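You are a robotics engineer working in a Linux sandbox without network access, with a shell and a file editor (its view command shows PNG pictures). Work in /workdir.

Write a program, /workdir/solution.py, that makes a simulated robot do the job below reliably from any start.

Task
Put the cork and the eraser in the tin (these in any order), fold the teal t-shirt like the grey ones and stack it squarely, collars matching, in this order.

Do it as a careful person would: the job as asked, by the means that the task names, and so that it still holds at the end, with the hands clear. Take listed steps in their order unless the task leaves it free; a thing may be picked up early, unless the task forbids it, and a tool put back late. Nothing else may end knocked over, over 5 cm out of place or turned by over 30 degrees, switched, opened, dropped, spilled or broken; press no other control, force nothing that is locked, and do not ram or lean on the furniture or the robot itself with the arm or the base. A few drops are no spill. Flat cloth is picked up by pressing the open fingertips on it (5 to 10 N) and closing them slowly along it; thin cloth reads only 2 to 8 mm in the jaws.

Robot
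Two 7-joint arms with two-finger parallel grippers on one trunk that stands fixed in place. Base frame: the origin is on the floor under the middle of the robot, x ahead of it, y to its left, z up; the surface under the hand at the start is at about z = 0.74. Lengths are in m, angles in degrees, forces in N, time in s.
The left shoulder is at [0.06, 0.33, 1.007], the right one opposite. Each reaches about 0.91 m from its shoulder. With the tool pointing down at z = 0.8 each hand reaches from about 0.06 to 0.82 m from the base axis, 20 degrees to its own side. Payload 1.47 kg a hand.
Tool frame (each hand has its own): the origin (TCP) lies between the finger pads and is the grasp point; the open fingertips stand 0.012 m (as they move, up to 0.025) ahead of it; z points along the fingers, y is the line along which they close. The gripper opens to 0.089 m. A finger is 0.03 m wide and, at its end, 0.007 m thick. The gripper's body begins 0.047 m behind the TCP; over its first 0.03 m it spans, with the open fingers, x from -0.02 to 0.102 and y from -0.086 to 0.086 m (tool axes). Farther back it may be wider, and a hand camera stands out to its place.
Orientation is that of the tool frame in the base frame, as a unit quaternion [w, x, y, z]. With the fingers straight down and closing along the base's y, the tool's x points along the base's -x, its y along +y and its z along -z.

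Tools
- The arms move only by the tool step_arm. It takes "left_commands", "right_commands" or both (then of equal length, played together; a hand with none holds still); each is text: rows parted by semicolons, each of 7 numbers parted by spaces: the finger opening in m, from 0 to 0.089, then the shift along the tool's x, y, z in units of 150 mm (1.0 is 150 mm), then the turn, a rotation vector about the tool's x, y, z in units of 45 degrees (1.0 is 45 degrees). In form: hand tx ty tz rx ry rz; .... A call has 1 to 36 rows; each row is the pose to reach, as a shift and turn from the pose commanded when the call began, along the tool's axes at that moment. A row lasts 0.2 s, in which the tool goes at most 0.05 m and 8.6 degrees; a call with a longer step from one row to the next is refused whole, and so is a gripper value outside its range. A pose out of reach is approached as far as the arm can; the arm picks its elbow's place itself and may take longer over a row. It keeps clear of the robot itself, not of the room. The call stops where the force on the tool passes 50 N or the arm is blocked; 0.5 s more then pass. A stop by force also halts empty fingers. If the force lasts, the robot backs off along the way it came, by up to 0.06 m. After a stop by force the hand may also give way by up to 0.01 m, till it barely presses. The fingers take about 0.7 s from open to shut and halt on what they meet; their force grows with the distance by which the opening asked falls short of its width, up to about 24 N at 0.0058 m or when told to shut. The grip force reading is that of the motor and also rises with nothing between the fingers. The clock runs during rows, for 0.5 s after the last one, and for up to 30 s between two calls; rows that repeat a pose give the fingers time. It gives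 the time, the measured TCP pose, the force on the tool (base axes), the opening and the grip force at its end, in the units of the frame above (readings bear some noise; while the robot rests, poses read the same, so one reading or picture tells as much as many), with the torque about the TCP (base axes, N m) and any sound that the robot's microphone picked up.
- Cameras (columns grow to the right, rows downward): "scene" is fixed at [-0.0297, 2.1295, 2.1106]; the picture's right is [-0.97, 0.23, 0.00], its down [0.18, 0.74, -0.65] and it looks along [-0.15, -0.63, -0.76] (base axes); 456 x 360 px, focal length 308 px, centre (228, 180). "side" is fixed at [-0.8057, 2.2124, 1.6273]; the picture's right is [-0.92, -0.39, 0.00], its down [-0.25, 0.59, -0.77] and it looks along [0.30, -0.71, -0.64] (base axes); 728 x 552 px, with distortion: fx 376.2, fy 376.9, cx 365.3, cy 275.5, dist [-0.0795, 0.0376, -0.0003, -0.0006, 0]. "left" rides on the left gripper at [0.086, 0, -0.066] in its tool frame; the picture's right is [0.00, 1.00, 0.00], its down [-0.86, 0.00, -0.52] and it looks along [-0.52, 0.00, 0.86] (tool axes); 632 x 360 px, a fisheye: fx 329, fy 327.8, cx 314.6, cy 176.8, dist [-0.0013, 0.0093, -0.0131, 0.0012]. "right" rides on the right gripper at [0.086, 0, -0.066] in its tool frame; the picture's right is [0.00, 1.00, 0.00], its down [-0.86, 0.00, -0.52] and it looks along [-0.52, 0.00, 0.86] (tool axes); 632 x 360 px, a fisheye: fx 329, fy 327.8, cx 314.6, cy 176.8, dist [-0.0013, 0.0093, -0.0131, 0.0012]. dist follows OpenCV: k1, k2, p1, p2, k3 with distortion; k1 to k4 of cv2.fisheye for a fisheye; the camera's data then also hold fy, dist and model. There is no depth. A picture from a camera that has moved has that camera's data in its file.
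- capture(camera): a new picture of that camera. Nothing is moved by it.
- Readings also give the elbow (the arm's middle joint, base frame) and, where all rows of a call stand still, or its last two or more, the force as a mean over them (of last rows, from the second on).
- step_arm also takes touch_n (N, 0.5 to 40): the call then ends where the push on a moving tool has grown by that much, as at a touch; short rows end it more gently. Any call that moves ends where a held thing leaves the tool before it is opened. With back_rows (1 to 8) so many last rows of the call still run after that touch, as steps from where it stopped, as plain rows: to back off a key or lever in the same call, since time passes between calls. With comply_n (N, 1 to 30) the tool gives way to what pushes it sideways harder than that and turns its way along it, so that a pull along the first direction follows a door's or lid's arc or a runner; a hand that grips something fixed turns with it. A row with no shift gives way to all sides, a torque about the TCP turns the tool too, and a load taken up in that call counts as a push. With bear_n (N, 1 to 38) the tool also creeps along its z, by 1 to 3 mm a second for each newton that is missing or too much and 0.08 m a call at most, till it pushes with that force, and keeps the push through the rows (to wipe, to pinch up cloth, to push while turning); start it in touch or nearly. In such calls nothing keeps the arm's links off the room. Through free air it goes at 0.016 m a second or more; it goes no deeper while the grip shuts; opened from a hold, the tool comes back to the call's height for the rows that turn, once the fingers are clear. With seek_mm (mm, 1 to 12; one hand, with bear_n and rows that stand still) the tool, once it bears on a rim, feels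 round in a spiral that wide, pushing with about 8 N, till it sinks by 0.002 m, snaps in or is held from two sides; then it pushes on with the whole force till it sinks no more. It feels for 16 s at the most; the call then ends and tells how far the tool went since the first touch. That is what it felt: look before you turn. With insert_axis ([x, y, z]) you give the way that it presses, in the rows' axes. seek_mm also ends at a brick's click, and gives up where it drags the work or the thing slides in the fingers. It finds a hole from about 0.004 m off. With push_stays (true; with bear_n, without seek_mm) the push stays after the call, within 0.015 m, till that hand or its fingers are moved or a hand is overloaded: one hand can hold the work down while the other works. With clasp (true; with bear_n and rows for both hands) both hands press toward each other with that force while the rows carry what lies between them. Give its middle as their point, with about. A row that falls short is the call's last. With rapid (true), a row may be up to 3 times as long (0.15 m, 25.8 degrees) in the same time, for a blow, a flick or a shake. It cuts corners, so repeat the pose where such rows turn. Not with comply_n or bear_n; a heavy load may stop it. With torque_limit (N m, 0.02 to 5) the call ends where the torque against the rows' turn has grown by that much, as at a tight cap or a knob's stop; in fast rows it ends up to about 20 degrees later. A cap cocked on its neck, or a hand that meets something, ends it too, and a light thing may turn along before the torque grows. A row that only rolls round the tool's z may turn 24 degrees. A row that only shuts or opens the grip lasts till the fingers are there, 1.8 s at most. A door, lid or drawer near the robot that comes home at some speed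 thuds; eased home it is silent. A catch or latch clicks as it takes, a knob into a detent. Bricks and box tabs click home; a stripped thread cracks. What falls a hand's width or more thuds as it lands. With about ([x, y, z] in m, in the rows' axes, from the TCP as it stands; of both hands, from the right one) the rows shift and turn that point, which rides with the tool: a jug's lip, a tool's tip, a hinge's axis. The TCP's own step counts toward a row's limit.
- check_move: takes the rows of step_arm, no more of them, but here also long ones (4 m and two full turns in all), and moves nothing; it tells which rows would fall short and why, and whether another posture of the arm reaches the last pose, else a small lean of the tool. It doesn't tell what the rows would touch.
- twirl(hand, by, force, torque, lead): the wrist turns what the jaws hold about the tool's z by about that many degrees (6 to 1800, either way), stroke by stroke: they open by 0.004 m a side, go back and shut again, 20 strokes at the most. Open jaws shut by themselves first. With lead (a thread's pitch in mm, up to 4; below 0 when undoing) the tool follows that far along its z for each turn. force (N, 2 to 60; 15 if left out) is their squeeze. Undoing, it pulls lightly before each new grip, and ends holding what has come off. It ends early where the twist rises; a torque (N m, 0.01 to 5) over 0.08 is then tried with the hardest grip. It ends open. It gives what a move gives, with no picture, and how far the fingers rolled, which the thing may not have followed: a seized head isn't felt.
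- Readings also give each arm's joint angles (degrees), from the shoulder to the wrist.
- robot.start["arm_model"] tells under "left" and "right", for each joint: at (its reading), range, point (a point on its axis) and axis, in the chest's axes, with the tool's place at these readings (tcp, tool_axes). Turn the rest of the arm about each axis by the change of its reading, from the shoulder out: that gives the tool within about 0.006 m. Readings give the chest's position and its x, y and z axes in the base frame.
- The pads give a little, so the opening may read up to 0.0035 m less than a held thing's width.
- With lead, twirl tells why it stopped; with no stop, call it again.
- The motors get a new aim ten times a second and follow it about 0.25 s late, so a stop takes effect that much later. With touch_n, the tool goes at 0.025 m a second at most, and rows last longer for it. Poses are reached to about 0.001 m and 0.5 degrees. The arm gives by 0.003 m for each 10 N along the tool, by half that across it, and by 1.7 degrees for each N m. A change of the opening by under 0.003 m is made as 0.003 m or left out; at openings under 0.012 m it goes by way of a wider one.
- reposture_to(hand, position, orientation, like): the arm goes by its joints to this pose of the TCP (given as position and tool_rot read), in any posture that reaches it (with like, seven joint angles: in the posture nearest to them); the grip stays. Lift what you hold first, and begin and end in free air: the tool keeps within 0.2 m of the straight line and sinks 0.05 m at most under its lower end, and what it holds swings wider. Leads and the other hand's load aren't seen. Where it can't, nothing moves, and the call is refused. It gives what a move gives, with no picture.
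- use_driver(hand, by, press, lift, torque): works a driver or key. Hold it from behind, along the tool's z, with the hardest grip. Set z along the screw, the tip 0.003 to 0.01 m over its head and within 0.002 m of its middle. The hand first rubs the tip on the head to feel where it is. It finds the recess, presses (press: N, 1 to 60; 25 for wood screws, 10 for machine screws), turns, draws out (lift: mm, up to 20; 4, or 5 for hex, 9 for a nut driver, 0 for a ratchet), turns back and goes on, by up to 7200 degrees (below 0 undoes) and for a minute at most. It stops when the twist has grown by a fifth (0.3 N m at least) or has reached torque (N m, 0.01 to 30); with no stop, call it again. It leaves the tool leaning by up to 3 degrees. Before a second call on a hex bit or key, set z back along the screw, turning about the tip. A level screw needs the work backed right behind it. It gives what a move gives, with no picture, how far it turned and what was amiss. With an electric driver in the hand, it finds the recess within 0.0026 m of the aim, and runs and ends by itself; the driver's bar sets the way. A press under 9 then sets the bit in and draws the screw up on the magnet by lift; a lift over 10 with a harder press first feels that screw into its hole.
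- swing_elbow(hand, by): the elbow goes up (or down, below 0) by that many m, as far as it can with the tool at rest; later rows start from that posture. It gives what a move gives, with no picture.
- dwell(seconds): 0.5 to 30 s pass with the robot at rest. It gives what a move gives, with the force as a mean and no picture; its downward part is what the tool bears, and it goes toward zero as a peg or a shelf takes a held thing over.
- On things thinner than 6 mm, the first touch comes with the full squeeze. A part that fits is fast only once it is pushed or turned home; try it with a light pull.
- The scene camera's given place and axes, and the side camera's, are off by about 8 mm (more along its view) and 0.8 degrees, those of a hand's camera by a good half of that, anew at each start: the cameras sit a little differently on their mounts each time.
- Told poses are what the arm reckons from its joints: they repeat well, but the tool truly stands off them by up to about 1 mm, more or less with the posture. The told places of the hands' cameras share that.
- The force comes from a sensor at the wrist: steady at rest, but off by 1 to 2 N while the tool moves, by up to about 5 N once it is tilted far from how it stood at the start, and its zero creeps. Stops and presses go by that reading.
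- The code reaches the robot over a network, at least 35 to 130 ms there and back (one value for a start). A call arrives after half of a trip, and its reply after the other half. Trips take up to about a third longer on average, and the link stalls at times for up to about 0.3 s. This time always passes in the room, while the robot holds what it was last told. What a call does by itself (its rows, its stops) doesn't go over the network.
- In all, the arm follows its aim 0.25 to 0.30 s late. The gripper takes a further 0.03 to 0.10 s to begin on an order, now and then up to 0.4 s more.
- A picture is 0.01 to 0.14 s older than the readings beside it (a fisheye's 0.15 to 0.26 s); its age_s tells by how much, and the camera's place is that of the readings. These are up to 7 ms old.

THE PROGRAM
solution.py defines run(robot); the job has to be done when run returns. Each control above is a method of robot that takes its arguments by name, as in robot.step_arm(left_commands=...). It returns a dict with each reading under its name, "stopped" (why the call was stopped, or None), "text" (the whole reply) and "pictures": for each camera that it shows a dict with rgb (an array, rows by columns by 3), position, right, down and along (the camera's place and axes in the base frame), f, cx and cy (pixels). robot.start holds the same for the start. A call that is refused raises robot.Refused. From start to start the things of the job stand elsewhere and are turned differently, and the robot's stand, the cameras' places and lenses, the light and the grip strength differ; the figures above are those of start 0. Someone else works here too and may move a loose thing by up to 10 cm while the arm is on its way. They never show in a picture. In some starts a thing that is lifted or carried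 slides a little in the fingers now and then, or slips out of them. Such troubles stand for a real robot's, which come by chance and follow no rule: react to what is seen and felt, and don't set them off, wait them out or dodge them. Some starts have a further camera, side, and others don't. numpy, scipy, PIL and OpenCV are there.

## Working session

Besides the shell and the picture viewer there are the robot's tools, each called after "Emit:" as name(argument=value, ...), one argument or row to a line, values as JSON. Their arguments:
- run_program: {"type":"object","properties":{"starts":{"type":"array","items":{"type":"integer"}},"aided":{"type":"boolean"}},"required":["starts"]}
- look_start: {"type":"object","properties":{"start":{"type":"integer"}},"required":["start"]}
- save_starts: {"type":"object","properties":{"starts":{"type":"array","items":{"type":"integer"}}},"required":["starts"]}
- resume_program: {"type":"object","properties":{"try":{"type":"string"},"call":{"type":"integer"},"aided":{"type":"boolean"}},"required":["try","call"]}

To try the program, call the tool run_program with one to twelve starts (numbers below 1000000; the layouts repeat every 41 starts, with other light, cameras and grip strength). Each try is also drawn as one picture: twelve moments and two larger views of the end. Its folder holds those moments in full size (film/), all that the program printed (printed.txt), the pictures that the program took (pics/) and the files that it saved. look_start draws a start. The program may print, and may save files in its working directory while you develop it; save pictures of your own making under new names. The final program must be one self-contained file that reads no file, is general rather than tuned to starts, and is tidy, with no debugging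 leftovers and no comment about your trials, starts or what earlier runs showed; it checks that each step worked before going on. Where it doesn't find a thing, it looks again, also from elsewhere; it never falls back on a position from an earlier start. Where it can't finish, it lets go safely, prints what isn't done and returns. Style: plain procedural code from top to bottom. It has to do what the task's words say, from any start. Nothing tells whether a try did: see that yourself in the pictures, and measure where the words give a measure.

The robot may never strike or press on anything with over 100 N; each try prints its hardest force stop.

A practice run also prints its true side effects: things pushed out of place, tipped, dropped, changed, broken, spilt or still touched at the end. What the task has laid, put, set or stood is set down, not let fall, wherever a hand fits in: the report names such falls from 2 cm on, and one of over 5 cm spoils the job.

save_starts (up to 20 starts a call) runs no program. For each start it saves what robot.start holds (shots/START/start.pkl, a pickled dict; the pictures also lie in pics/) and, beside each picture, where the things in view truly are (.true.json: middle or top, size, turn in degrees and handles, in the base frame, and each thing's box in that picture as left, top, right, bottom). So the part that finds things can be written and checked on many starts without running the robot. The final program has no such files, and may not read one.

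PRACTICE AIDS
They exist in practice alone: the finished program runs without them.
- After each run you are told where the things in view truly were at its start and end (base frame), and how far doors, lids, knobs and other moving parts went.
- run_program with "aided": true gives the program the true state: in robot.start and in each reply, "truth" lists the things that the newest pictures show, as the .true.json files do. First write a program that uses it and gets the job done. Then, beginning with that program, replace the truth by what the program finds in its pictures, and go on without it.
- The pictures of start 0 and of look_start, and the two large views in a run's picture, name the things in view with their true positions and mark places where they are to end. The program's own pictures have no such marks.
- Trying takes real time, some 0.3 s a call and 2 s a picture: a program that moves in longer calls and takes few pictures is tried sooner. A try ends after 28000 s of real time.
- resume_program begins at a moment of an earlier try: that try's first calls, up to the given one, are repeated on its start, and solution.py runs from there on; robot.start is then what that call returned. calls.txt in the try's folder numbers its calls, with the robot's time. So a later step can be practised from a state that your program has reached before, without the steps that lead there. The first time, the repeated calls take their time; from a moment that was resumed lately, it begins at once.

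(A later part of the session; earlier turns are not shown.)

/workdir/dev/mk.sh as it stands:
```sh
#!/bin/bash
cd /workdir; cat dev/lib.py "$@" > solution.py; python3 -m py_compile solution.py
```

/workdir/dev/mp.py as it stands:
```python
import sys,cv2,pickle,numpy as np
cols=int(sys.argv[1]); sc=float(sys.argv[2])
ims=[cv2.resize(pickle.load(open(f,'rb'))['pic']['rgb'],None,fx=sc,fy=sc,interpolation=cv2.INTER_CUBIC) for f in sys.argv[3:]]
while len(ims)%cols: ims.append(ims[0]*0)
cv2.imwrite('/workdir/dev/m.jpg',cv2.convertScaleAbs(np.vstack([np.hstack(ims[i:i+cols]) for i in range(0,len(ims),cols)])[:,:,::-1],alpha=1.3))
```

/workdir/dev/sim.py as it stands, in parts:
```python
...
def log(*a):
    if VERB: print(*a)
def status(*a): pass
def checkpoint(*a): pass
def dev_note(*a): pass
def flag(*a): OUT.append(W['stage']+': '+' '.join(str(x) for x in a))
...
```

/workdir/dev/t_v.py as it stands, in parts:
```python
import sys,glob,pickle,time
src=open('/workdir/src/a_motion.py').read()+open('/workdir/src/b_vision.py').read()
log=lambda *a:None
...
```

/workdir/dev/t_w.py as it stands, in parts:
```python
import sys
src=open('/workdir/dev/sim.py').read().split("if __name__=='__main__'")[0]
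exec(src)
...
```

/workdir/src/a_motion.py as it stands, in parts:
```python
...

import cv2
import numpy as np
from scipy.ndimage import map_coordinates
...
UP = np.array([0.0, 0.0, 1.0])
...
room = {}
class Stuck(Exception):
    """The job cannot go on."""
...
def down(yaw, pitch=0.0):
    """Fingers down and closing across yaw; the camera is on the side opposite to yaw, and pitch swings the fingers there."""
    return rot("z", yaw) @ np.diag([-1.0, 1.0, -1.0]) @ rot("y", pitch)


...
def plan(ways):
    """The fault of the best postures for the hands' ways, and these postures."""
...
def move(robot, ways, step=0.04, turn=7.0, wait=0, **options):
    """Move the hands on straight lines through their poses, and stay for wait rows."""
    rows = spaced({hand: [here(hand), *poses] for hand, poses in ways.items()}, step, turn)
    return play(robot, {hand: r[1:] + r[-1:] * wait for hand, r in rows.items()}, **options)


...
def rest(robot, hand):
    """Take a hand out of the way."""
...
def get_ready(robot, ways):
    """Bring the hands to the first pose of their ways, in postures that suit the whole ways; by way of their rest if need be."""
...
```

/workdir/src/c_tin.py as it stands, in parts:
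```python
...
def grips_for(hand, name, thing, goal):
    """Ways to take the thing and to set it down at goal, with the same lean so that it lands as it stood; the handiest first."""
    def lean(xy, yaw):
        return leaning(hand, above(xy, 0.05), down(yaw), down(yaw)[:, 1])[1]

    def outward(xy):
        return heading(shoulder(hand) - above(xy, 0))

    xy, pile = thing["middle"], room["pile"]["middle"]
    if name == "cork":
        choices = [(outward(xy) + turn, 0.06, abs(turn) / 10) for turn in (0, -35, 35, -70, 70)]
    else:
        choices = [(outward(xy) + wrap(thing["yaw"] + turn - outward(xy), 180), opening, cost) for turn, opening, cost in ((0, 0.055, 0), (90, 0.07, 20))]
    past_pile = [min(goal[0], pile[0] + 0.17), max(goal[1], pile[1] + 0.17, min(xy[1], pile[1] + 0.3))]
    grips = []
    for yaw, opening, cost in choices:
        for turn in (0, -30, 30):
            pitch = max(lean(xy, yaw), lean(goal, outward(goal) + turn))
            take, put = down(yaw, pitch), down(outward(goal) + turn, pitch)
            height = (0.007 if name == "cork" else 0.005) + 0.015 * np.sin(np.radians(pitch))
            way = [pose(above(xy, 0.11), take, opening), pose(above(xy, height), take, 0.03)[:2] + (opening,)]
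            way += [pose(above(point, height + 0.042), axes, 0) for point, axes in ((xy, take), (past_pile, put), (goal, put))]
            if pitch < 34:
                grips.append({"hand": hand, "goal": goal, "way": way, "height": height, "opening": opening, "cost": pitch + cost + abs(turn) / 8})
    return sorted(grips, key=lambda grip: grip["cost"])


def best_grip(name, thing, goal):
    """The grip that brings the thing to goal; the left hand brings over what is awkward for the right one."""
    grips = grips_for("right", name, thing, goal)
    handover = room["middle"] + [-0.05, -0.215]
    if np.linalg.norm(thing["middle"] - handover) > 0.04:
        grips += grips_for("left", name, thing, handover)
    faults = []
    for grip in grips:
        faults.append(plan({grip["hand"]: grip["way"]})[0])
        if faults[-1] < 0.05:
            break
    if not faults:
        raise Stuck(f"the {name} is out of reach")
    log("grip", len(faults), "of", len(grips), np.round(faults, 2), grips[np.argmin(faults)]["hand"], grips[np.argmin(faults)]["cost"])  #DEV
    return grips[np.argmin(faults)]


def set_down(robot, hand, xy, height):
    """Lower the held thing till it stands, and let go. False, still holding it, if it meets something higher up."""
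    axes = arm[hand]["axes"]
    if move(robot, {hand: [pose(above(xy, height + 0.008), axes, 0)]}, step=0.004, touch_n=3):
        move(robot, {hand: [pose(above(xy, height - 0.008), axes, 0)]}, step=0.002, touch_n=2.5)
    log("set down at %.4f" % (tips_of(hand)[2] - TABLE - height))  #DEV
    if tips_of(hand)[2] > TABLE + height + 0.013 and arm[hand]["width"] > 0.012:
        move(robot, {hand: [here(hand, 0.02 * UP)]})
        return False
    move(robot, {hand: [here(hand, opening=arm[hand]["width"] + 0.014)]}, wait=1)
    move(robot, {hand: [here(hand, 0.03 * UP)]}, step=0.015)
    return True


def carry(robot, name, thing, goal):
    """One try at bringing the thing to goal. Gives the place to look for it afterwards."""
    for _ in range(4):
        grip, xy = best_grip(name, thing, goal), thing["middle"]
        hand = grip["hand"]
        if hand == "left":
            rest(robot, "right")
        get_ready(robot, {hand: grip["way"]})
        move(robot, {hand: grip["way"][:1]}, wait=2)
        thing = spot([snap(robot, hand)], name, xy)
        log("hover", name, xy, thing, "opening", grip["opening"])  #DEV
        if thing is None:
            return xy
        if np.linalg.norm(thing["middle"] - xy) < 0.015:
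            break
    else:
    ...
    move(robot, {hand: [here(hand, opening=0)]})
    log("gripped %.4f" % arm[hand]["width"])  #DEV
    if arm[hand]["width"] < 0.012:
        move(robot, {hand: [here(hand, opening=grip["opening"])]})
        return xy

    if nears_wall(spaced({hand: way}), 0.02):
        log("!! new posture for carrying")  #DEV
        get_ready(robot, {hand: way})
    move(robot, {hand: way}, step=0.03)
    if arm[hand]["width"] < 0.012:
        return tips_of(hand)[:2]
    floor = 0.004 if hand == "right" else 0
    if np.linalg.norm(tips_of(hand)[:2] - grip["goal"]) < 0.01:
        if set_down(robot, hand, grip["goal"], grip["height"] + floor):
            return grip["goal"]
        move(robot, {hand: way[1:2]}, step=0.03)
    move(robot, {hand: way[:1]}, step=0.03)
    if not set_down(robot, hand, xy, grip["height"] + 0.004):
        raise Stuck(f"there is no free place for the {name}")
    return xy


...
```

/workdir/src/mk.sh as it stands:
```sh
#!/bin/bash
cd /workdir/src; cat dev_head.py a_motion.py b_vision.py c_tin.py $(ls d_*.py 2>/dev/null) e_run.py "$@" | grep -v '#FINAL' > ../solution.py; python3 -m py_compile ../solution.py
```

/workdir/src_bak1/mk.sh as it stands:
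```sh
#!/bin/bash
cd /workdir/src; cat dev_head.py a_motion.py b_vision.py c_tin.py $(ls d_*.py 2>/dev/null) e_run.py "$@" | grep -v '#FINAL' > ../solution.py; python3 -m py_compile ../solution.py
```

Emit:
run_program(
  starts=[845088,351405,489891,935797,884179,720295,47162,633761],
)

```text
start 845088: the program ran to its end; ended at 114 s after 66 calls; force stops 0; side effects: none; picture: runs/051_start845088/film.png
truly, at the start (base frame, m): cork middle [0.255, -0.208, 0.757], turned -103.0 degrees; tin top [0.698, -0.329, 0.744], turned -56.0 degrees; eraser middle [0.274, 0.293, 0.748], turned -137.0 degrees; teal t-shirt middle [0.471, 0.07, 0.742], its own corners (two of the hem, then the upper outer ends) [[0.24, -0.097, 0.742], [0.24, 0.236, 0.742], [0.586, 0.322, 0.743], [0.586, -0.182, 0.743]], the middle of its top edge [0.674, 0.07, 0.742], 100% lying open; folded grey t-shirt middle [0.403, -0.363, 0.771], turned -95.0 degrees; folded grey t-shirt middle [0.413, -0.365, 0.75], turned -98.0 degrees; palette middle [0.343, 0.433, 0.749], turned -90.0 degrees; model cradle middle [0.436, 0.46, 0.747], turned -90.0 degrees; thimble cup middle [0.27, 0.431, 0.753], turned -90.0 degrees; coal store middle [0.532, 0.49, 0.774], turned -90.0 degrees; wooden painting handle middle [0.348, 0.503, 0.768], turned -90.0 degrees
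truly, at the end (base frame, m): cork middle [0.407, -0.237, 0.757], turned 180.0 degrees; tin top [0.698, -0.329, 0.744], turned -56.0 degrees; eraser middle [0.274, 0.293, 0.748], turned -137.0 degrees; teal t-shirt middle [0.471, 0.07, 0.742], its own corners (two of the hem, then the upper outer ends) [[0.24, -0.097, 0.742], [0.24, 0.236, 0.742], [0.586, 0.322, 0.743], [0.586, -0.182, 0.743]], the middle of its top edge [0.674, 0.07, 0.742], 100% lying open; folded grey t-shirt middle [0.405, -0.375, 0.771], turned -97.0 degrees; folded grey t-shirt middle [0.415, -0.378, 0.75], turned -99.0 degrees; wooden painting handle middle [0.348, 0.503, 0.768], turned -90.0 degrees; thimble cup middle [0.27, 0.493, 0.753], turned -90.0 degrees; palette middle [0.343, 0.433, 0.749], turned -90.0 degrees; tin middle [0.698, -0.329, 0.75], turned -56.0 degrees
Stopped, as the arms do not reach the place. Not done: put the cork in the tin; put the eraser in the tin; fold the teal t-shirt; stack it on the grey ones.

start 351405: the program ran to its end; ended at 323 s after 176 calls; force stops 0; side effects: none; picture: runs/051_start351405/film.png
truly, at the start (base frame, m): cork middle [0.349, -0.299, 0.757], turned -104.0 degrees; tin top [0.664, -0.41, 0.744], turned -96.0 degrees; eraser middle [0.277, 0.258, 0.748], turned 140.0 degrees; teal t-shirt middle [0.471, -0.03, 0.742], its own corners (two of the hem, then the upper outer ends) [[0.24, -0.196, 0.742], [0.239, 0.137, 0.742], [0.586, 0.223, 0.743], [0.586, -0.282, 0.743]], the middle of its top edge [0.674, -0.03, 0.742], 100% lying open; folded grey t-shirt middle [0.438, -0.457, 0.771], turned -93.0 degrees; model cradle middle [0.436, 0.36, 0.747], turned -90.0 degrees; coal store middle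 [0.532, 0.39, 0.774], turned -90.0 degrees; palette middle [0.343, 0.333, 0.749], turned -90.0 degrees; folded grey t-shirt middle [0.448, -0.456, 0.75], turned -95.0 degrees; thimble cup middle [0.27, 0.331, 0.753], turned -90.0 degrees; wooden painting handle middle [0.348, 0.403, 0.768], turned -90.0 degrees
truly, at the end (base frame, m): cork middle [0.661, -0.445, 0.761], turned -121.0 degrees; tin top [0.665, -0.41, 0.744], turned -96.0 degrees; eraser middle [0.665, -0.371, 0.752], turned -4.0 degrees; teal t-shirt middle [0.432, -0.457, 0.793], its own corners (two of the hem, then the upper outer ends) [[0.529, -0.436, 0.792], [0.517, -0.499, 0.789], [0.462, -0.409, 0.8], [0.461, -0.397, 0.803]], the middle of its top edge [0.542, -0.458, 0.786], 29% lying open; red round brush middle [0.282, 0.722, 0.756], turned 1.0 degrees; purple brush middle [0.324, 0.516, 0.756], turned 1.0 degrees; drip tray middle [0.265, 0.529, 0.746], turned -90.0 degrees; red round brush middle [0.324, 0.722, 0.756], turned 1.0 degrees; folded grey t-shirt middle [0.438, -0.457, 0.771], turned -93.0 degrees; folded grey t-shirt middle [0.448, -0.456, 0.75], turned -95.0 degrees; stubby brown paint pot middle [0.385, 0.827, 0.775], turned -90.0 degrees; wooden painting handle middle [0.348, 0.403, 0.768], turned -90.0 degrees; thimble cup middle [0.27, 0.393, 0.753], turned -90.0 degrees; stubby red paint pot middle [0.455, 0.827, 0.775], turned -90.0 degrees; thimble cup middle [0.27, 0.331, 0.753], turned -90.0 degrees; tin middle [0.665, -0.41, 0.75], turned -96.0 degrees

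start 489891: the program ran to its end; ended at 319 s after 167 calls; force stops 0; side effects: none; picture: runs/051_start489891/film.png
truly, at the start (base frame, m): cork middle [0.464, -0.141, 0.757], turned -129.0 degrees; tin top [0.721, -0.338, 0.744], turned -56.0 degrees; eraser middle [0.342, 0.345, 0.748], turned -121.0 degrees; teal t-shirt middle [0.521, 0.07, 0.742], its own corners (two of the hem, then the upper outer ends) [[0.29, -0.096, 0.742], [0.289, 0.237, 0.742], [0.636, 0.323, 0.743], [0.636, -0.182, 0.743]], the middle of its top edge [0.724, 0.07, 0.742], 100% lying open; folded grey t-shirt middle [0.407, -0.366, 0.771], turned -92.0 degrees; folded grey t-shirt middle [0.417, -0.365, 0.75], turned -94.0 degrees; palette middle [0.393, 0.433, 0.749], turned -90.0 degrees; thimble cup middle [0.32, 0.431, 0.753], turned -90.0 degrees; model cradle middle [0.486, 0.46, 0.747], turned -90.0 degrees; wooden painting handle middle [0.398, 0.503, 0.768], turned -90.0 degrees; thimble cup middle [0.32, 0.493, 0.753], turned -90.0 degrees; coal store middle [0.582, 0.49, 0.774], turned -90.0 degrees; tin middle [0.721, -0.338, 0.75], turned -56.0 degrees
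truly, at the end (base frame, m): cork middle [0.744, -0.361, 0.761], turned -145.0 degrees; tin top [0.721, -0.338, 0.744], turned -56.0 degrees; eraser middle [0.703, -0.305, 0.752], turned -178.0 degrees; teal t-shirt middle [0.402, -0.361, 0.794], its own corners (two of the hem, then the upper outer ends) [[0.499, -0.325, 0.792], [0.491, -0.388, 0.794], [0.436, -0.309, 0.8], [0.424, -0.293, 0.805]], the middle of its top edge [0.509, -0.357, 0.788], 27% lying open; folded grey t-shirt middle [0.407, -0.366, 0.771], turned -92.0 degrees; folded grey t-shirt middle [0.417, -0.365, 0.75], turned -94.0 degrees; drip tray middle [0.315, 0.629, 0.746], turned -90.0 degrees; purple brush middle [0.374, 0.616, 0.756], turned 1.0 degrees; thimble cup middle [0.32, 0.493, 0.753], turned -90.0 degrees; wooden painting handle middle [0.398, 0.503, 0.768], turned -90.0 degrees; thimble cup middle [0.32, 0.431, 0.753], turned -90.0 degrees; red round brush middle [0.332, 0.822, 0.756], turned 1.0 degrees; red round brush middle [0.374, 0.822, 0.756], turned 1.0 degrees; palette middle [0.393, 0.433, 0.749], turned -90.0 degrees; model cradle middle [0.486, 0.46, 0.747], turned -90.0 degrees

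start 935797: the program ran to its end; ended at 312 s after 170 calls; force stops 0; side effects: none; picture: runs/051_start935797/film.png
truly, at the start (base frame, m): cork middle [0.285, -0.148, 0.757], turned -7.0 degrees; tin top [0.675, -0.327, 0.744], turned -110.0 degrees; eraser middle [0.35, 0.274, 0.748], turned 9.0 degrees; teal t-shirt middle [0.471, 0.07, 0.742], its own corners (two of the hem, then the upper outer ends) [[0.24, -0.096, 0.742], [0.239, 0.237, 0.742], [0.586, 0.323, 0.743], [0.586, -0.182, 0.743]], the middle of its top edge [0.674, 0.07, 0.742], 100% lying open; folded grey t-shirt middle [0.393, -0.368, 0.771], turned -91.0 degrees; folded grey t-shirt middle [0.403, -0.366, 0.75], turned -93.0 degrees; tin middle [0.675, -0.327, 0.75], turned -110.0 degrees; palette middle [0.343, 0.433, 0.749], turned -90.0 degrees; model cradle middle [0.436, 0.46, 0.747], turned -90.0 degrees; thimble cup middle [0.27, 0.431, 0.753], turned -90.0 degrees; coal store middle [0.532, 0.49, 0.774], turned -90.0 degrees; wooden painting handle middle [0.348, 0.503, 0.768], turned -90.0 degrees
truly, at the end (base frame, m): cork middle [0.669, -0.356, 0.761], turned -51.0 degrees; tin top [0.675, -0.327, 0.744], turned -110.0 degrees; eraser middle [0.684, -0.296, 0.752], turned 3.0 degrees; teal t-shirt middle [0.385, -0.37, 0.793], its own corners (two of the hem, then the upper outer ends) [[0.485, -0.333, 0.792], [0.469, -0.41, 0.788], [0.415, -0.326, 0.802], [0.4, -0.324, 0.8]], the middle of its top edge [0.491, -0.377, 0.79], 28% lying open; folded grey t-shirt middle [0.393, -0.368, 0.771], turned -91.0 degrees; folded grey t-shirt middle [0.403, -0.366, 0.75], turned -93.0 degrees; purple brush middle [0.324, 0.616, 0.756], turned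 1.0 degrees; drip tray middle [0.265, 0.629, 0.746], turned -90.0 degrees; wooden painting handle middle [0.348, 0.503, 0.768], turned -90.0 degrees; thimble cup middle [0.27, 0.493, 0.753], turned -90.0 degrees; thimble cup middle [0.27, 0.431, 0.753], turned -90.0 degrees; red round brush middle [0.282, 0.822, 0.756], turned 1.0 degrees; palette middle [0.343, 0.433, 0.749], turned -90.0 degrees; red round brush middle [0.324, 0.822, 0.756], turned 1.0 degrees; model cradle middle [0.436, 0.46, 0.747], turned -90.0 degrees; tin middle [0.675, -0.327, 0.75], turned -110.0 degrees

start 884179: the program ran to its end; ended at 292 s after 158 calls; force stops 0; side effects: none; picture: runs/051_start884179/film.png
truly, at the start (base frame, m): cork middle [0.265, -0.117, 0.757], turned -174.0 degrees; tin top [0.688, -0.297, 0.744], turned -62.0 degrees; eraser middle [0.324, 0.283, 0.748], turned 16.0 degrees; teal t-shirt middle [0.471, 0.07, 0.742], its own corners (two of the hem, then the upper outer ends) [[0.24, -0.097, 0.742], [0.24, 0.236, 0.742], [0.586, 0.322, 0.743], [0.586, -0.182, 0.743]], the middle of its top edge [0.674, 0.07, 0.742], 100% lying open; folded grey t-shirt middle [0.398, -0.368, 0.771], turned -93.0 degrees; folded grey t-shirt middle [0.408, -0.367, 0.75], turned -95.0 degrees; palette middle [0.343, 0.433, 0.749], turned -90.0 degrees; model cradle middle [0.436, 0.46, 0.747], turned -90.0 degrees; thimble cup middle [0.27, 0.431, 0.753], turned -90.0 degrees; coal store middle [0.532, 0.49, 0.774], turned -90.0 degrees; wooden painting handle middle [0.348, 0.503, 0.768], turned -90.0 degrees; thimble cup middle [0.27, 0.493, 0.753], turned -90.0 degrees; tin middle [0.688, -0.297, 0.75], turned -62.0 degrees
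truly, at the end (base frame, m): cork middle [0.709, -0.324, 0.761], turned 141.0 degrees; tin top [0.688, -0.297, 0.744], turned -62.0 degrees; eraser middle [0.671, -0.266, 0.752], turned 6.0 degrees; teal t-shirt middle [0.39, -0.369, 0.793], its own corners (two of the hem, then the upper outer ends) [[0.493, -0.341, 0.792], [0.484, -0.403, 0.789], [0.417, -0.322, 0.801], [0.411, -0.317, 0.805]], the middle of its top edge [0.494, -0.374, 0.79], 27% lying open; folded grey t-shirt middle [0.398, -0.368, 0.771], turned -93.0 degrees; folded grey t-shirt middle [0.408, -0.367, 0.75], turned -95.0 degrees; purple brush middle [0.324, 0.616, 0.756], turned 1.0 degrees; drip tray middle [0.265, 0.629, 0.746], turned -90.0 degrees; wooden painting handle middle [0.348, 0.503, 0.768], turned -90.0 degrees; thimble cup middle [0.27, 0.493, 0.753], turned -90.0 degrees; thimble cup middle [0.27, 0.431, 0.753], turned -90.0 degrees; red round brush middle [0.282, 0.822, 0.756], turned 1.0 degrees; palette middle [0.343, 0.433, 0.749], turned -90.0 degrees; red round brush middle [0.324, 0.822, 0.756], turned 1.0 degrees; model cradle middle [0.436, 0.46, 0.747], turned -90.0 degrees; tin middle [0.688, -0.297, 0.75], turned -62.0 degrees

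start 720295: the program ran to its end; ended at 332 s after 170 calls; force stops 0; side effects: none; picture: runs/051_start720295/film.png
truly, at the start (base frame, m): cork middle [0.388, -0.223, 0.757], turned -51.0 degrees; tin top [0.759, -0.398, 0.744], turned -112.0 degrees; eraser middle [0.423, 0.314, 0.748], turned 24.0 degrees; teal t-shirt middle [0.571, 0.02, 0.742], its own corners (two of the hem, then the upper outer ends) [[0.34, -0.146, 0.742], [0.339, 0.187, 0.742], [0.686, 0.273, 0.743], [0.686, -0.232, 0.743]], the middle of its top edge [0.774, 0.02, 0.742], 100% lying open; palette middle [0.443, 0.383, 0.749], turned -90.0 degrees; thimble cup middle [0.37, 0.381, 0.753], turned -90.0 degrees; folded grey t-shirt middle [0.5, -0.417, 0.771], turned -89.0 degrees; folded grey t-shirt middle [0.51, -0.413, 0.75], turned -91.0 degrees; model cradle middle [0.536, 0.41, 0.747], turned -90.0 degrees; wooden painting handle middle [0.448, 0.453, 0.768], turned -90.0 degrees; thimble cup middle [0.37, 0.443, 0.753], turned -90.0 degrees; coal store middle [0.632, 0.44, 0.774], turned -90.0 degrees
truly, at the end (base frame, m): cork middle [0.748, -0.427, 0.761], turned -78.0 degrees; tin top [0.76, -0.398, 0.744], turned -113.0 degrees; eraser middle [0.769, -0.362, 0.752], turned -3.0 degrees; teal t-shirt middle [0.49, -0.412, 0.793], its own corners (two of the hem, then the upper outer ends) [[0.578, -0.371, 0.792], [0.577, -0.432, 0.793], [0.537, -0.379, 0.799], [0.512, -0.349, 0.805]], the middle of its top edge [0.601, -0.405, 0.783], 28% lying open; folded grey t-shirt middle [0.5, -0.418, 0.771], turned -89.0 degrees; drip tray middle [0.365, 0.579, 0.746], turned -90.0 degrees; folded grey t-shirt middle [0.51, -0.413, 0.75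], turned -91.0 degrees; purple brush middle [0.424, 0.566, 0.756], turned 1.0 degrees; red round brush middle [0.382, 0.772, 0.756], turned 1.0 degrees; thimble cup middle [0.37, 0.443, 0.753], turned -90.0 degrees; red round brush middle [0.424, 0.772, 0.756], turned 1.0 degrees; wooden painting handle middle [0.448, 0.453, 0.768], turned -90.0 degrees; thimble cup middle [0.37, 0.381, 0.753], turned -90.0 degrees; palette middle [0.443, 0.383, 0.749], turned -90.0 degrees

start 47162: the program ran to its end; ended at 288 s after 155 calls; force stops 0; side effects: none; picture: runs/051_start47162/film.png
truly, at the start (base frame, m): cork middle [0.386, -0.178, 0.757], turned -106.0 degrees; tin top [0.746, -0.298, 0.744], turned -94.0 degrees; eraser middle [0.333, 0.295, 0.748], turned 4.0 degrees; teal t-shirt middle [0.471, 0.07, 0.742], its own corners (two of the hem, then the upper outer ends) [[0.24, -0.097, 0.742], [0.24, 0.236, 0.742], [0.586, 0.322, 0.743], [0.586, -0.182, 0.743]], the middle of its top edge [0.674, 0.07, 0.742], 100% lying open; folded grey t-shirt middle [0.467, -0.327, 0.771], turned -96.0 degrees; folded grey t-shirt middle [0.477, -0.33, 0.75], turned -98.0 degrees; palette middle [0.343, 0.433, 0.749], turned -90.0 degrees; model cradle middle [0.436, 0.46, 0.747], turned -90.0 degrees; thimble cup middle [0.27, 0.431, 0.753], turned -90.0 degrees; tin middle [0.746, -0.298, 0.75], turned -94.0 degrees; coal store middle [0.532, 0.49, 0.774], turned -90.0 degrees; wooden painting handle middle [0.348, 0.503, 0.768], turned -90.0 degrees
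truly, at the end (base frame, m): cork middle [0.743, -0.337, 0.761], turned -130.0 degrees; tin top [0.746, -0.298, 0.744], turned -94.0 degrees; eraser middle [0.747, -0.261, 0.752], turned 6.0 degrees; teal t-shirt middle [0.46, -0.326, 0.793], its own corners (two of the hem, then the upper outer ends) [[0.558, -0.303, 0.791], [0.546, -0.362, 0.792], [0.489, -0.275, 0.804], [0.487, -0.282, 0.802]], the middle of its top edge [0.567, -0.34, 0.784], 27% lying open; folded grey t-shirt middle [0.467, -0.327, 0.771], turned -96.0 degrees; folded grey t-shirt middle [0.477, -0.33, 0.75], turned -98.0 degrees; purple brush middle [0.324, 0.616, 0.756], turned 1.0 degrees; drip tray middle [0.265, 0.629, 0.746], turned -90.0 degrees; wooden painting handle middle [0.348, 0.503, 0.768], turned -90.0 degrees; thimble cup middle [0.27, 0.493, 0.753], turned -90.0 degrees; thimble cup middle [0.27, 0.431, 0.753], turned -90.0 degrees; red round brush middle [0.282, 0.822, 0.756], turned 1.0 degrees; palette middle [0.343, 0.433, 0.749], turned -90.0 degrees; red round brush middle [0.324, 0.822, 0.756], turned 1.0 degrees; model cradle middle [0.436, 0.46, 0.747], turned -90.0 degrees; coal store middle [0.532, 0.49, 0.774], turned -90.0 degrees

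start 633761: the program ran to its end; ended at 326 s after 169 calls; force stops 0; side effects: none; picture: runs/051_start633761/film.png
truly, at the start (base frame, m): cork middle [0.396, -0.179, 0.757], turned -78.0 degrees; tin top [0.706, -0.255, 0.744], turned -108.0 degrees; eraser middle [0.245, 0.295, 0.748], turned -155.0 degrees; teal t-shirt middle [0.471, 0.07, 0.742], its own corners (two of the hem, then the upper outer ends) [[0.24, -0.096, 0.742], [0.239, 0.237, 0.742], [0.586, 0.323, 0.743], [0.586, -0.182, 0.743]], the middle of its top edge [0.674, 0.07, 0.742], 100% lying open; folded grey t-shirt middle [0.429, -0.343, 0.771], turned -83.0 degrees; folded grey t-shirt middle [0.441, -0.334, 0.75], turned -86.0 degrees; tin middle [0.706, -0.255, 0.75], turned -108.0 degrees; palette middle [0.343, 0.433, 0.749], turned -90.0 degrees; model cradle middle [0.436, 0.46, 0.747], turned -90.0 degrees; thimble cup middle [0.27, 0.431, 0.753], turned -90.0 degrees; coal store middle [0.532, 0.49, 0.774], turned -90.0 degrees; wooden painting handle middle [0.348, 0.503, 0.768], turned -90.0 degrees
truly, at the end (base frame, m): cork middle [0.701, -0.284, 0.761], turned -98.0 degrees; tin top [0.706, -0.255, 0.744], turned -108.0 degrees; eraser middle [0.719, -0.218, 0.752], turned -170.0 degrees; teal t-shirt middle [0.422, -0.339, 0.794], its own corners (two of the hem, then the upper outer ends) [[0.52, -0.296, 0.792], [0.52, -0.358, 0.79], [0.441, -0.294, 0.8], [0.426, -0.289, 0.799]], the middle of its top edge [0.522, -0.312, 0.792], 27% lying open; folded grey t-shirt middle [0.429, -0.343, 0.771], turned -83.0 degrees; folded grey t-shirt middle [0.441, -0.334, 0.75], turned -86.0 degrees; purple brush middle [0.324, 0.616, 0.756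], turned 1.0 degrees; drip tray middle [0.265, 0.629, 0.746], turned -90.0 degrees; wooden painting handle middle [0.348, 0.503, 0.768], turned -90.0 degrees; thimble cup middle [0.27, 0.493, 0.753], turned -90.0 degrees; thimble cup middle [0.27, 0.431, 0.753], turned -90.0 degrees; red round brush middle [0.282, 0.822, 0.756], turned 1.0 degrees; palette middle [0.343, 0.433, 0.749], turned -90.0 degrees; red round brush middle [0.324, 0.822, 0.756], turned 1.0 degrees; model cradle middle [0.436, 0.46, 0.747], turned -90.0 degrees; tin middle [0.706, -0.255, 0.75], turned -108.0 degrees
```

```bash
cd /workdir; python3 dev/rep.py | grep -v " swing " | cut -c1-200 | head -40; sed -n '22,$p' runs/051_start845088/log.txt | cut -c1-200
```

```text
051_start47162 hover 2 grips 2 pinches 5 slides 1 | w 332 252 252 182 180 177 183 | len 0.2191 OFF  [ 0.0021 -0.0019] -0.4 top []
051_start351405 hover 2 grips 2 pinches 6 slides 1 | w 331 253 254 181 178 182 185 183 193 | len 0.2231 OFF  [ 0.0007 -0.0021] -0.4 top []
051_start489891 hover 2 grips 2 pinches 5 slides 2 | w 330 253 254 175 176 172 168 181 | len 0.2219 OFF  [0.0037 0.0033] 2.6 top []
051_start633761 hover 2 grips 2 pinches 5 slides 2 | w 330 253 253 179 178 177 174 189 | len 0.2198 OFF  [0.0019 0.0033] 1.0 top []
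051_start720295 hover 2 grips 2 pinches 5 slides 2 | w 331 249 251 181 181 185 184 188 | len 0.2295 OFF  [0.0005 0.005 ] -0.9 top []
051_start845088 hover 2 grips 2 pinches 0 slides 0 | w  | len  OFF  top []
      33.6 plan ['left'] 1.14 gap -0.003 wall 0.079 faults 0.00 0.00
      33.6 plan ['left'] 1.14 gap -0.003 wall 0.079 faults 0.00 0.00
      48.0 !! left hand out of reach, approached as far as the arm can: row 5 (row 5: the arm would meet the other arm; short by 0.013 m and 1.0 degrees)
      48.0 play ended: short 0.1001 
      72.1 plan ['right'] 0.27 gap 0.225 wall 0.097 faults 0.00 0.27
      84.9 !! new posture for carrying
      86.2 plan ['right'] 0.28 gap 0.228 wall 0.097 faults 0.00 0.28
      86.2 refused right [ 8. -53. 24. 169. 21. 63. -89.] [ -23. -68. 67. 171. 64. 72. -116.]
      87.8 refused right [ -15. -51. 31. 148. 24. 80. -102.] [ -23. -68. 67. 171. 64. 72. -116.]
      88.9 refused right [ -24. -54. 38. 145. 31. 85. -109.] [ -23. -68. 67. 171. 64. 72. -116.]
      91.5 plan ['right'] 0.28 gap 0.228 wall 0.097 faults 0.00 0.28
      91.5 refused right [-21. -29. 28. 127. 13. 79. -28.] [ -23. -68. 67. 171. 64. 72. -116.]
      93.5 refused right [-16. -44. 32. 143. 26. 80. -71.] [ -23. -68. 67. 171. 64. 72. -116.]
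      94.9 refused right [-25. -51. 39. 143. 32. 86. -94.] [ -23. -68. 67. 171. 64. 72. -116.]
051_start884179 hover 2 grips 2 pinches 5 slides 1 | w 331 250 250 179 181 183 188 | len 0.2163 OFF  [ 0.0001 -0.0039] -0.7 top []
051_start935797 hover 2 grips 2 pinches 5 slides 2 | w 331 255 255 181 180 179 177 193 | len 0.2224 OFF  [0.0006 0.0005] -0.7 top []
  18.4 plan ['right'] 0.00 gap 0.258 wall 0.092 faults 0.00 0.00
  18.4 swing right 0.00 low 0.122 0.122 0.122 wall 0.049 stray 0.021 2
  23.1 picture v06
  23.1 plan ['right'] 0.00 gap 0.452 wall 0.038 faults 0.00 0.00
  23.1 swing right 0.00 low 0.122 0.122 0.122 wall 0.038 stray 0.112 2
  27.2 picture v07
  27.2 tin {'middle': array([ 0.6966, -0.3257]), 'yaw': 124, 'score': 0.9754151}
  27.2 grip 16 of 30 [0.5  0.27 0.55 0.5  0.5  0.38 0.22 0.27 0.27 0.55 0.55 0.38 0.38 0.22 0.22 0.  ] left 0.0
  27.2 swing right 0.12 low 0.122 0.122 0.122 wall 0.017 stray 0.030 2
  27.2 swing right 0.02 low 0.122 0.122 0.122 wall 0.019 stray 0.009 1
  31.2 swing right 0.00 low 0.122 0.122 0.122 wall 0.050 stray 0.010 1
  33.6 plan ['left'] 1.14 gap -0.003 wall 0.079 faults 0.00 0.00
  33.6 plan ['left'] 1.14 gap -0.003 wall 0.079 faults 0.00 0.00
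  33.6 swing left 0.47 low 0.122 0.111 0.111 wall 0.213 stray 0.283 2
  33.6 swing left 0.00 low 0.122 0.122 0.122 wall 0.677 stray 0.069 1
  36.0 swing left 0.00 low 0.122 0.111 0.111 wall 0.213 stray 0.080 1
  40.9 picture v08
  40.9 hover cork [ 0.2529 -0.211 ] {'middle': array([ 0.2526, -0.212 ]), 'yaw': 86.9491958618164, 'rank': 1.8539269230750355} opening 0.06
  42.0 picture v09
  42.0 low {'middle': array([ 0.2585, -0.2105]), 'yaw': 109.19315147399902, 'rank': 1.823264741058463}
  46.3 gripped 0.0268
  48.0 !! left hand out of reach, approached as far as the arm can: row 5 (row 5: the arm would meet the other arm; short by 0.013 m and 1.0 degrees)
  48.0 play ended: short 0.1001 
  54.0 play ended: short 0.0031 stopped in row 8 (left hand): the force on the tool changed by as much as was asked; the commanded pose now lies on the row's line, as far along as th
  54.0 set down at -0.0050
  57.9 swing left 0.46 low 0.122 0.122 0.122 wall 0.213 stray 0.282 2
  57.9 swing left 0.00 low 0.122 0.122 0.122 wall 0.213 stray 0.080 1
  60.0 swing left 0.00 low 0.122 0.122 0.122 wall 0.676 stray 0.068 1
  62.8 plan ['right'] 0.00 gap 0.453 wall 0.038 faults 0.00 0.00
  62.8 swing right 0.19 low 0.122 0.122 0.122 wall 0.015 stray 0.029 2
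  62.8 swing right 0.00 low 0.122 0.122 0.122 wall 0.065 stray 0.012 1
  64.5 swing right 0.03 low 0.122 0.122 0.122 wall 0.019 stray 0.011 1
  66.4 picture v10
  66.4 tin {'middle': array([ 0.6992, -0.3248]), 'yaw': 124, 'score': 0.97415125}
  66.4 after carry cork [ 0.2526 -0.212 ] None
  66.4 plan ['right'] 0.00 gap 0.339 wall 0.072 faults 0.00 0.00
  66.4 swing right 1.54 low 0.122 0.122 0.122 wall -0.018 stray 0.112 2
  66.4 swing right 0.43 low 0.122 0.122 0.122 wall 0.009 stray 0.037 1
  66.4 swing right 0.10 low 0.122 0.122 0.122 wall 0.018 stray 0.020 0
  69.1 swing right 0.00 low 0.122 0.122 0.122 wall 0.090 stray 0.004 0
  70.4 swing right 0.00 low 0.122 0.122 0.122 wall 0.072 stray 0.031 1
  72.1 picture v11
  72.1 grip 30 of 30 [0.54 0.32 0.59 0.54 0.54 0.47 0.27 0.32 0.32 0.59 0.59 0.47 0.47 0.27 0.27 2.32 2.38 2.37 2.32 2.32 2.39 2.42 2.38 2.35 2.37 2.37 2.39 2.3  2.42 2.33] right 7.0
  72.1 plan ['right'] 0.27 gap 0.225 wall 0.097 faults 0.00 0.27
  72.1 swing right 0.00 low 0.122 0.111 0.111 wall 0.041 stray 0.007 2
  79.7 picture v12
  79.7 hover cork [ 0.2508 -0.2112] {'middle': array([ 0.2516, -0.2178]), 'yaw': 53.503108978271484, 'rank': 1.885947501379209} opening 0.06
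  81.4    elbow right off 0.164 wall 0.068 [ -21.  -72.   53.  167.   50.   80. -112.] [ -21.  -65.   66.  172.   63.   69. -115.] [  2. -41.  38. 175.  35.  46. -95.]
  81.4 picture v13
  81.4 low {'middle': array([ 0.2537, -0.2152]), 'yaw': 56.343971252441406, 'rank': 1.8440204641694626}
  84.9 gripped 0.0272
  84.9 !! new posture for carrying
  86.2    elbow right off 0.008 wall 0.024 [  8. -26.  33. 178.  31.  28. -91.] [  6. -54.  25. 169.  23.  64. -90.] [  8. -53.  24. 169.  21.  63. -89.]
  86.2 plan ['right'] 0.28 gap 0.228 wall 0.097 faults 0.00 0.28
  86.2 swing right 0.00 low 0.122 0.053 0.053 wall 0.024 stray 0.012 2
  86.2 refused right [  8. -53.  24. 169.  21.  63. -89.] [ -23.  -68.   67.  171.   64.   72. -116.]
  86.2 swing right 0.00 low 0.122 0.122 0.122 wall 0.024 stray 0.003 1
  87.8 swing right 0.00 low 0.122 0.053 0.053 wall 0.105 stray 0.036 1
  87.8 refused right [ -15.  -51.   31.  148.   24.   80. -102.] [ -23.  -68.   67.  171.   64.   72. -116.]
  87.8 swing right 0.00 low 0.122 0.122 0.122 wall 0.105 stray 0.001 0
  88.9 swing right 0.00 low 0.122 0.053 0.053 wall 0.110 stray 0.033 0
  88.9 refused right [ -24.  -54.   38.  145.   31.   85. -109.] [ -23.  -68.   67.  171.   64.   72. -116.]
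  88.9 swing right 0.00 low 0.122 0.122 0.122 wall 0.086 stray 0.009 2
  91.5 plan ['right'] 0.28 gap 0.228 wall 0.097 faults 0.00 0.28
  91.5 swing right 0.00 low 0.122 0.053 0.053 wall 0.080 stray 0.078 2
  91.5 refused right [-21. -29.  28. 127.  13.  79. -28.] [ -23.  -68.   67.  171.   64.   72. -116.]
  91.5 swing right 0.00 low 0.122 0.122 0.122 wall 0.080 stray 0.006 1
  93.5 swing right 0.00 low 0.122 0.053 0.053 wall 0.102 stray 0.043 1
  93.5 refused right [-16. -44.  32. 143.  26.  80. -71.] [ -23.  -68.   67.  171.   64.   72. -116.]
  93.5 swing right 0.00 low 0.122 0.122 0.122 wall 0.102 stray 0.002 0
  94.9 swing right 0.00 low 0.122 0.053 0.053 wall 0.110 stray 0.035 0
  94.9 refused right [-25. -51.  39. 143.  32.  86. -94.] [ -23.  -68.   67.  171.   64.   72. -116.]
  94.9 swing right 0.00 low 0.122 0.122 0.122 wall 0.086 stray 0.008 2
 110.1 play ended: short 0.0028 stopped in row 28 (right hand): the force on the tool changed by as much as was asked; the commanded pose now lies on the row's line, as far along as 
 113.0 swing right 0.00 low 0.122 0.122 0.122 wall 0.070 stray 0.007 2
```

View /workdir/dev/m.jpg

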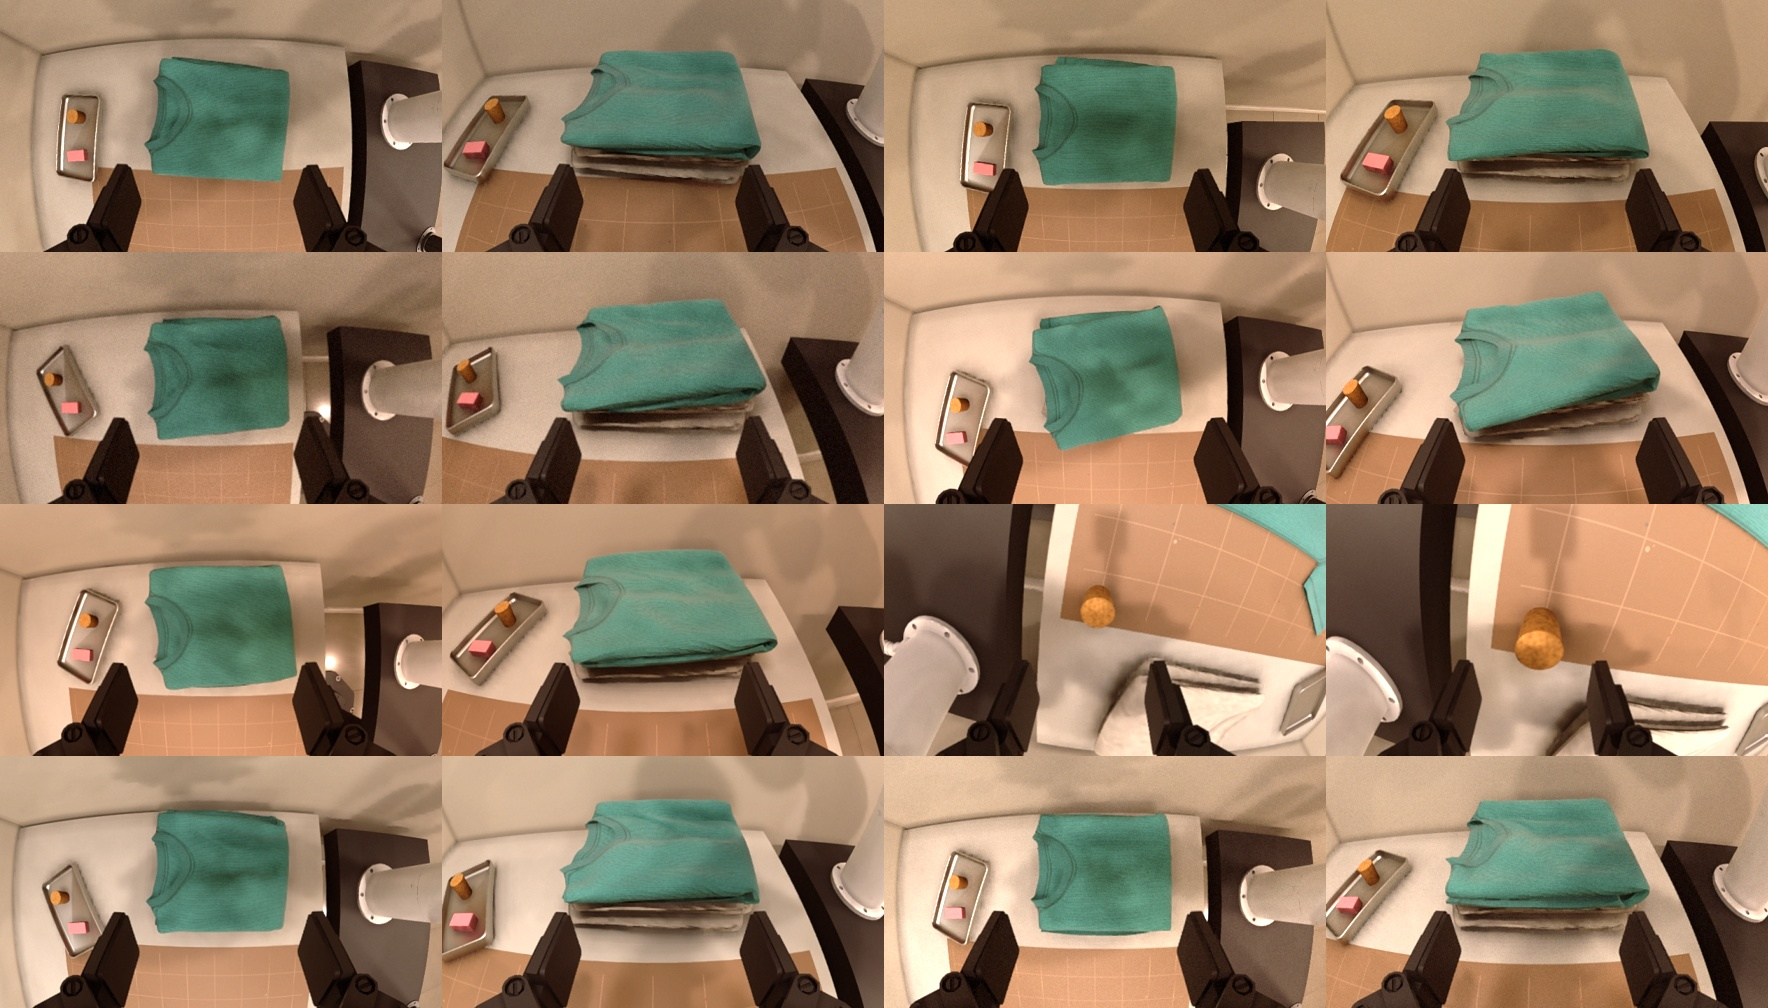

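```bash
cd /workdir; python3 - <<'EOF'
p='/workdir/src/c_tin.py'; s=open(p).read()
s=s.replace('''    """Ways to take the thing and to set it down at goal, with the same lean so that it lands as it stood; the handiest first."""''',
'''    """Ways to take the thing and to set it down at goal, with the same lean so that it lands as it stood; the handiest first.

    The hand leans toward its shoulder to reach far, and is turned about and leans away from it to reach near.
    """''')
s=s.replace('''    for yaw, opening, cost in choices:
        for turn in (0, -30, 30):
            pitch = max(lean(xy, yaw), lean(goal, outward(goal) + turn))
            take, put = down(yaw, pitch), down(outward(goal) + turn, pitch)
''','''    for yaw, opening, cost in choices:
        for about, turn in itertools.product((0, 180), (0, -30, 30)):
            pitch = max(lean(xy, yaw), lean(goal, outward(goal) + turn), about / 12)
            take, put = down(yaw + about, pitch), down(outward(goal) + turn, pitch)
''')
s=s.replace('''"cost": pitch + cost + abs(turn) / 8})''','''"cost": pitch + cost + (about + abs(turn)) / 8})''')
old=s[s.index('def best_grip('):s.index('def set_down(')]
new='''def best_grip(robot, name, thing, goal):
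    """The grip that brings the thing to goal; the left hand brings over what is awkward for the right one."""
    handover = room["middle"] + [-0.05, -0.215]
    rated = []
    for hand, other, place in (("right", "left", goal), ("left", "right", handover)):
        if hand == "right" or np.linalg.norm(thing["middle"] - handover) > 0.04:
            rest(robot, other)
            for grip in grips_for(hand, name, thing, place):
                rated.append((plan({hand: grip["way"]})[0], grip))
                if rated[-1][0] < 0.05:
                    log("grip", len(rated), hand, grip["cost"])  #DEV
                    return grip
    if not rated:
        raise Stuck(f"the {name} is out of reach")
    log("!! grip", np.round([r[0] for r in rated], 1))  #DEV
    return min(rated, key=lambda option: option[0])[1]


'''
s=s.replace(old,new)
s=s.replace('''        grip, xy = best_grip(name, thing, goal), thing["middle"]
        hand = grip["hand"]
        if hand == "left":
            rest(robot, "right")
''','''        grip, xy = best_grip(robot, name, thing, goal), thing["middle"]
        hand = grip["hand"]
''')
s=s.replace('''        get_ready(robot, {hand: way})
    move(robot, {hand: way}, step=0.03)
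''','''        way[0] = (way[0][0] + 0.07 * UP, *way[0][1:])
        get_ready(robot, {hand: way})
    move(robot, {hand: way}, step=0.03)
''')
s=s.replace('''    move(robot, {hand: way[:1]}, step=0.03)
    if not set_down''','''    move(robot, {hand: [lifted]}, step=0.03)
    if not set_down''')
open(p,'w').write(s)
p='/workdir/src/a_motion.py'; s=open(p).read()
s=s.replace('import cv2\n','import itertools\n\nimport cv2\n')
open(p,'w').write(s)
EOF
src/mk.sh; cd dev; python3 sim.py tin 0 37 2>&1 | grep -v "swing\|^tin\|^low"; (python3 sim.py tin 1 > s0.txt 2>&1 &) ; time python3 sim.py tin 2 > s1.txt 2>&1; sleep 10; cat s0.txt s1.txt | cut -c1-250
```

```text
plan ['right'] 0.00 gap 0.359 wall 0.086 faults 0.00 0.00
plan ['right'] 0.00 gap 0.291 wall 0.087 faults 0.00 0.00
plan ['right'] 0.00 gap 0.408 wall 0.082 faults 0.00 0.00
plan ['right'] 0.00 gap 0.393 wall 0.045 faults 0.00 0.00
plan ['right'] 0.00 gap 0.439 wall 0.049 faults 0.00 0.00
plan ['right'] 0.00 gap 0.448 wall 0.038 faults 0.00 0.00
grip 16 right 37.5
plan ['right'] 0.00 gap 0.294 wall 0.078 faults 0.00 0.00
hover cork [ 0.255 -0.208] {'middle': array([ 0.255, -0.208]), 'yaw': -103.0, 'rank': 2} opening 0.06
gripped 0.0250
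plan ['right'] 0.00 gap 0.448 wall 0.038 faults 0.00 0.00
after carry cork [ 0.717  -0.3562] {'middle': array([ 0.717 , -0.3562]), 'yaw': -103.0, 'rank': 2}
plan ['right'] 0.00 gap 0.448 wall 0.038 faults 0.00 0.00
grip 1 right 0.0
plan ['right'] 0.00 gap 0.085 wall 0.068 faults 0.00 0.00
hover eraser [0.274 0.293] {'middle': array([0.274, 0.293]), 'yaw': -137.0, 'rank': 2} opening 0.055
gripped 0.0250
plan ['right'] 0.00 gap 0.448 wall 0.038 faults 0.00 0.00
after carry eraser [ 0.679  -0.2998] {'middle': array([ 0.679 , -0.2998]), 'yaw': -137.0, 'rank': 2}
13 refused 0 of 14 | cork: swing right low 0.122 0.122 0.122 wall 0.012 stray 0.010
14 refused 0 of 14 | cork: swing right low 0.121 0.121 0.121 wall 0.017 stray 0.016
18 refused 0 of 24 | cork: swing right low 0.121 0.121 0.121 wall 0.018 stray 0.010; eraser: swing right low 0.121 0.121 0.121 wall 0.018 stray 0.006; eraser: swing right low 0.121 0.121 0.121 wall 0.019 stray 0.009
22 refused 0 of 18 | eraser: rows armgap -0.004; eraser: swing left armgap -0.004
33 refused 0 of 14 | cork: swing right low 0.121 0.121 0.121 wall 0.018 stray 0.011
4 refused 0 of 14 | eraser: rows right limit J3 4
13 refused 0 of 14 | cork: swing right low 0.122 0.122 0.122 wall 0.007 stray 0.015
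18 refused 0 of 14 | cork: swing right low 0.121 0.121 0.121 wall 0.018 stray 0.010
29 refused 0 of 18 | eraser: rows armgap -0.004; eraser: swing left armgap -0.004
real	1m28.154s
user	1m27.500s
sys	0m0.107s
```

```bash
cd /workdir; python3 - <<'EOF'
p='/workdir/src/c_tin.py'; s=open(p).read()
s=s.replace('''    handover = room["middle"] + [-0.05, -0.215]
''','''    handover = room["middle"] + [-0.1, 0.215 * np.sign(thing["middle"][1] - room["middle"][1])]
''')
s=s.replace('''the left hand brings over what is awkward for the right one."""''','''what is awkward for the right hand, the left one sets beside the shirt for it."""''')
open(p,'w').write(s)
EOF
src/mk.sh; cd dev; sed -i 's/^def log(\*a):\n    if VERB: print(\*a)//' sim.py; python3 - <<'EOF'
s=open('/workdir/dev/sim.py').read()
s=s.replace("    if VERB: print(*a)\n","    if VERB: print(*a)\n    if a[0]=='!! grip' or (a[0]=='grip' and (a[2]=='left' or a[1]>15)): flag(*[str(x)[:40] for x in a],'x')\n")
open('/workdir/dev/sim.py','w').write(s)
EOF
(python3 sim.py tin 1 > s0.txt 2>&1; python3 sim.py tin 3 >> s0.txt 2>&1 ) & time (python3 sim.py tin 2 > s1.txt 2>&1;  python3 sim.py search 0 >> s1.txt 2>&1); wait; cat s0.txt s1.txt | grep -v "^[0-9]* refused 0 of [0-9]* | cork: swing[^;]*$" | cut -c1-250
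```

```text
4 refused 0 of 19 | eraser: grip 1 left 0.0 x
18 refused 0 of 21 | cork: swing right low 0.121 0.121 0.121 wall 0.018 stray 0.010; eraser: grip 1 left 0.0 x; eraser: swing right low 0.121 0.121 0.121 wall 0.018 stray 0.006
22 refused 0 of 17 | eraser: grip 1 left 0.0 x
31 refused 0 of 13 | cork: grip 16 right 37.5 x
39 refused 0 of 18 | eraser: grip 1 left 0.0 x
13 refused 0 of 14 | cork: grip 16 right 37.5 x; cork: swing right low 0.122 0.122 0.122 wall 0.008 stray 0.014
18 refused 0 of 21 | cork: swing right low 0.121 0.121 0.121 wall 0.018 stray 0.010; eraser: grip 1 left 0.0 x; eraser: swing right low 0.121 0.121 0.121 wall 0.018 stray 0.006
29 refused 0 of 17 | eraser: grip 1 left 0.0 x
34 refused 0 of 13 | cork: grip 16 right 37.5 x
4 refused 0 of 14 | eraser: rows right limit J3 4
13 refused 0 of 14 | cork: grip 16 right 37.5 x; cork: swing right low 0.122 0.122 0.122 wall 0.007 stray 0.015
29 refused 0 of 17 | eraser: grip 1 left 0.0 x
31 refused 0 of 13 | cork: grip 16 right 37.5 x
37 refused 0 of 14 | cork: grip 16 right 37.5 x
real	2m25.480s
user	2m24.009s
sys	0m0.135s
```

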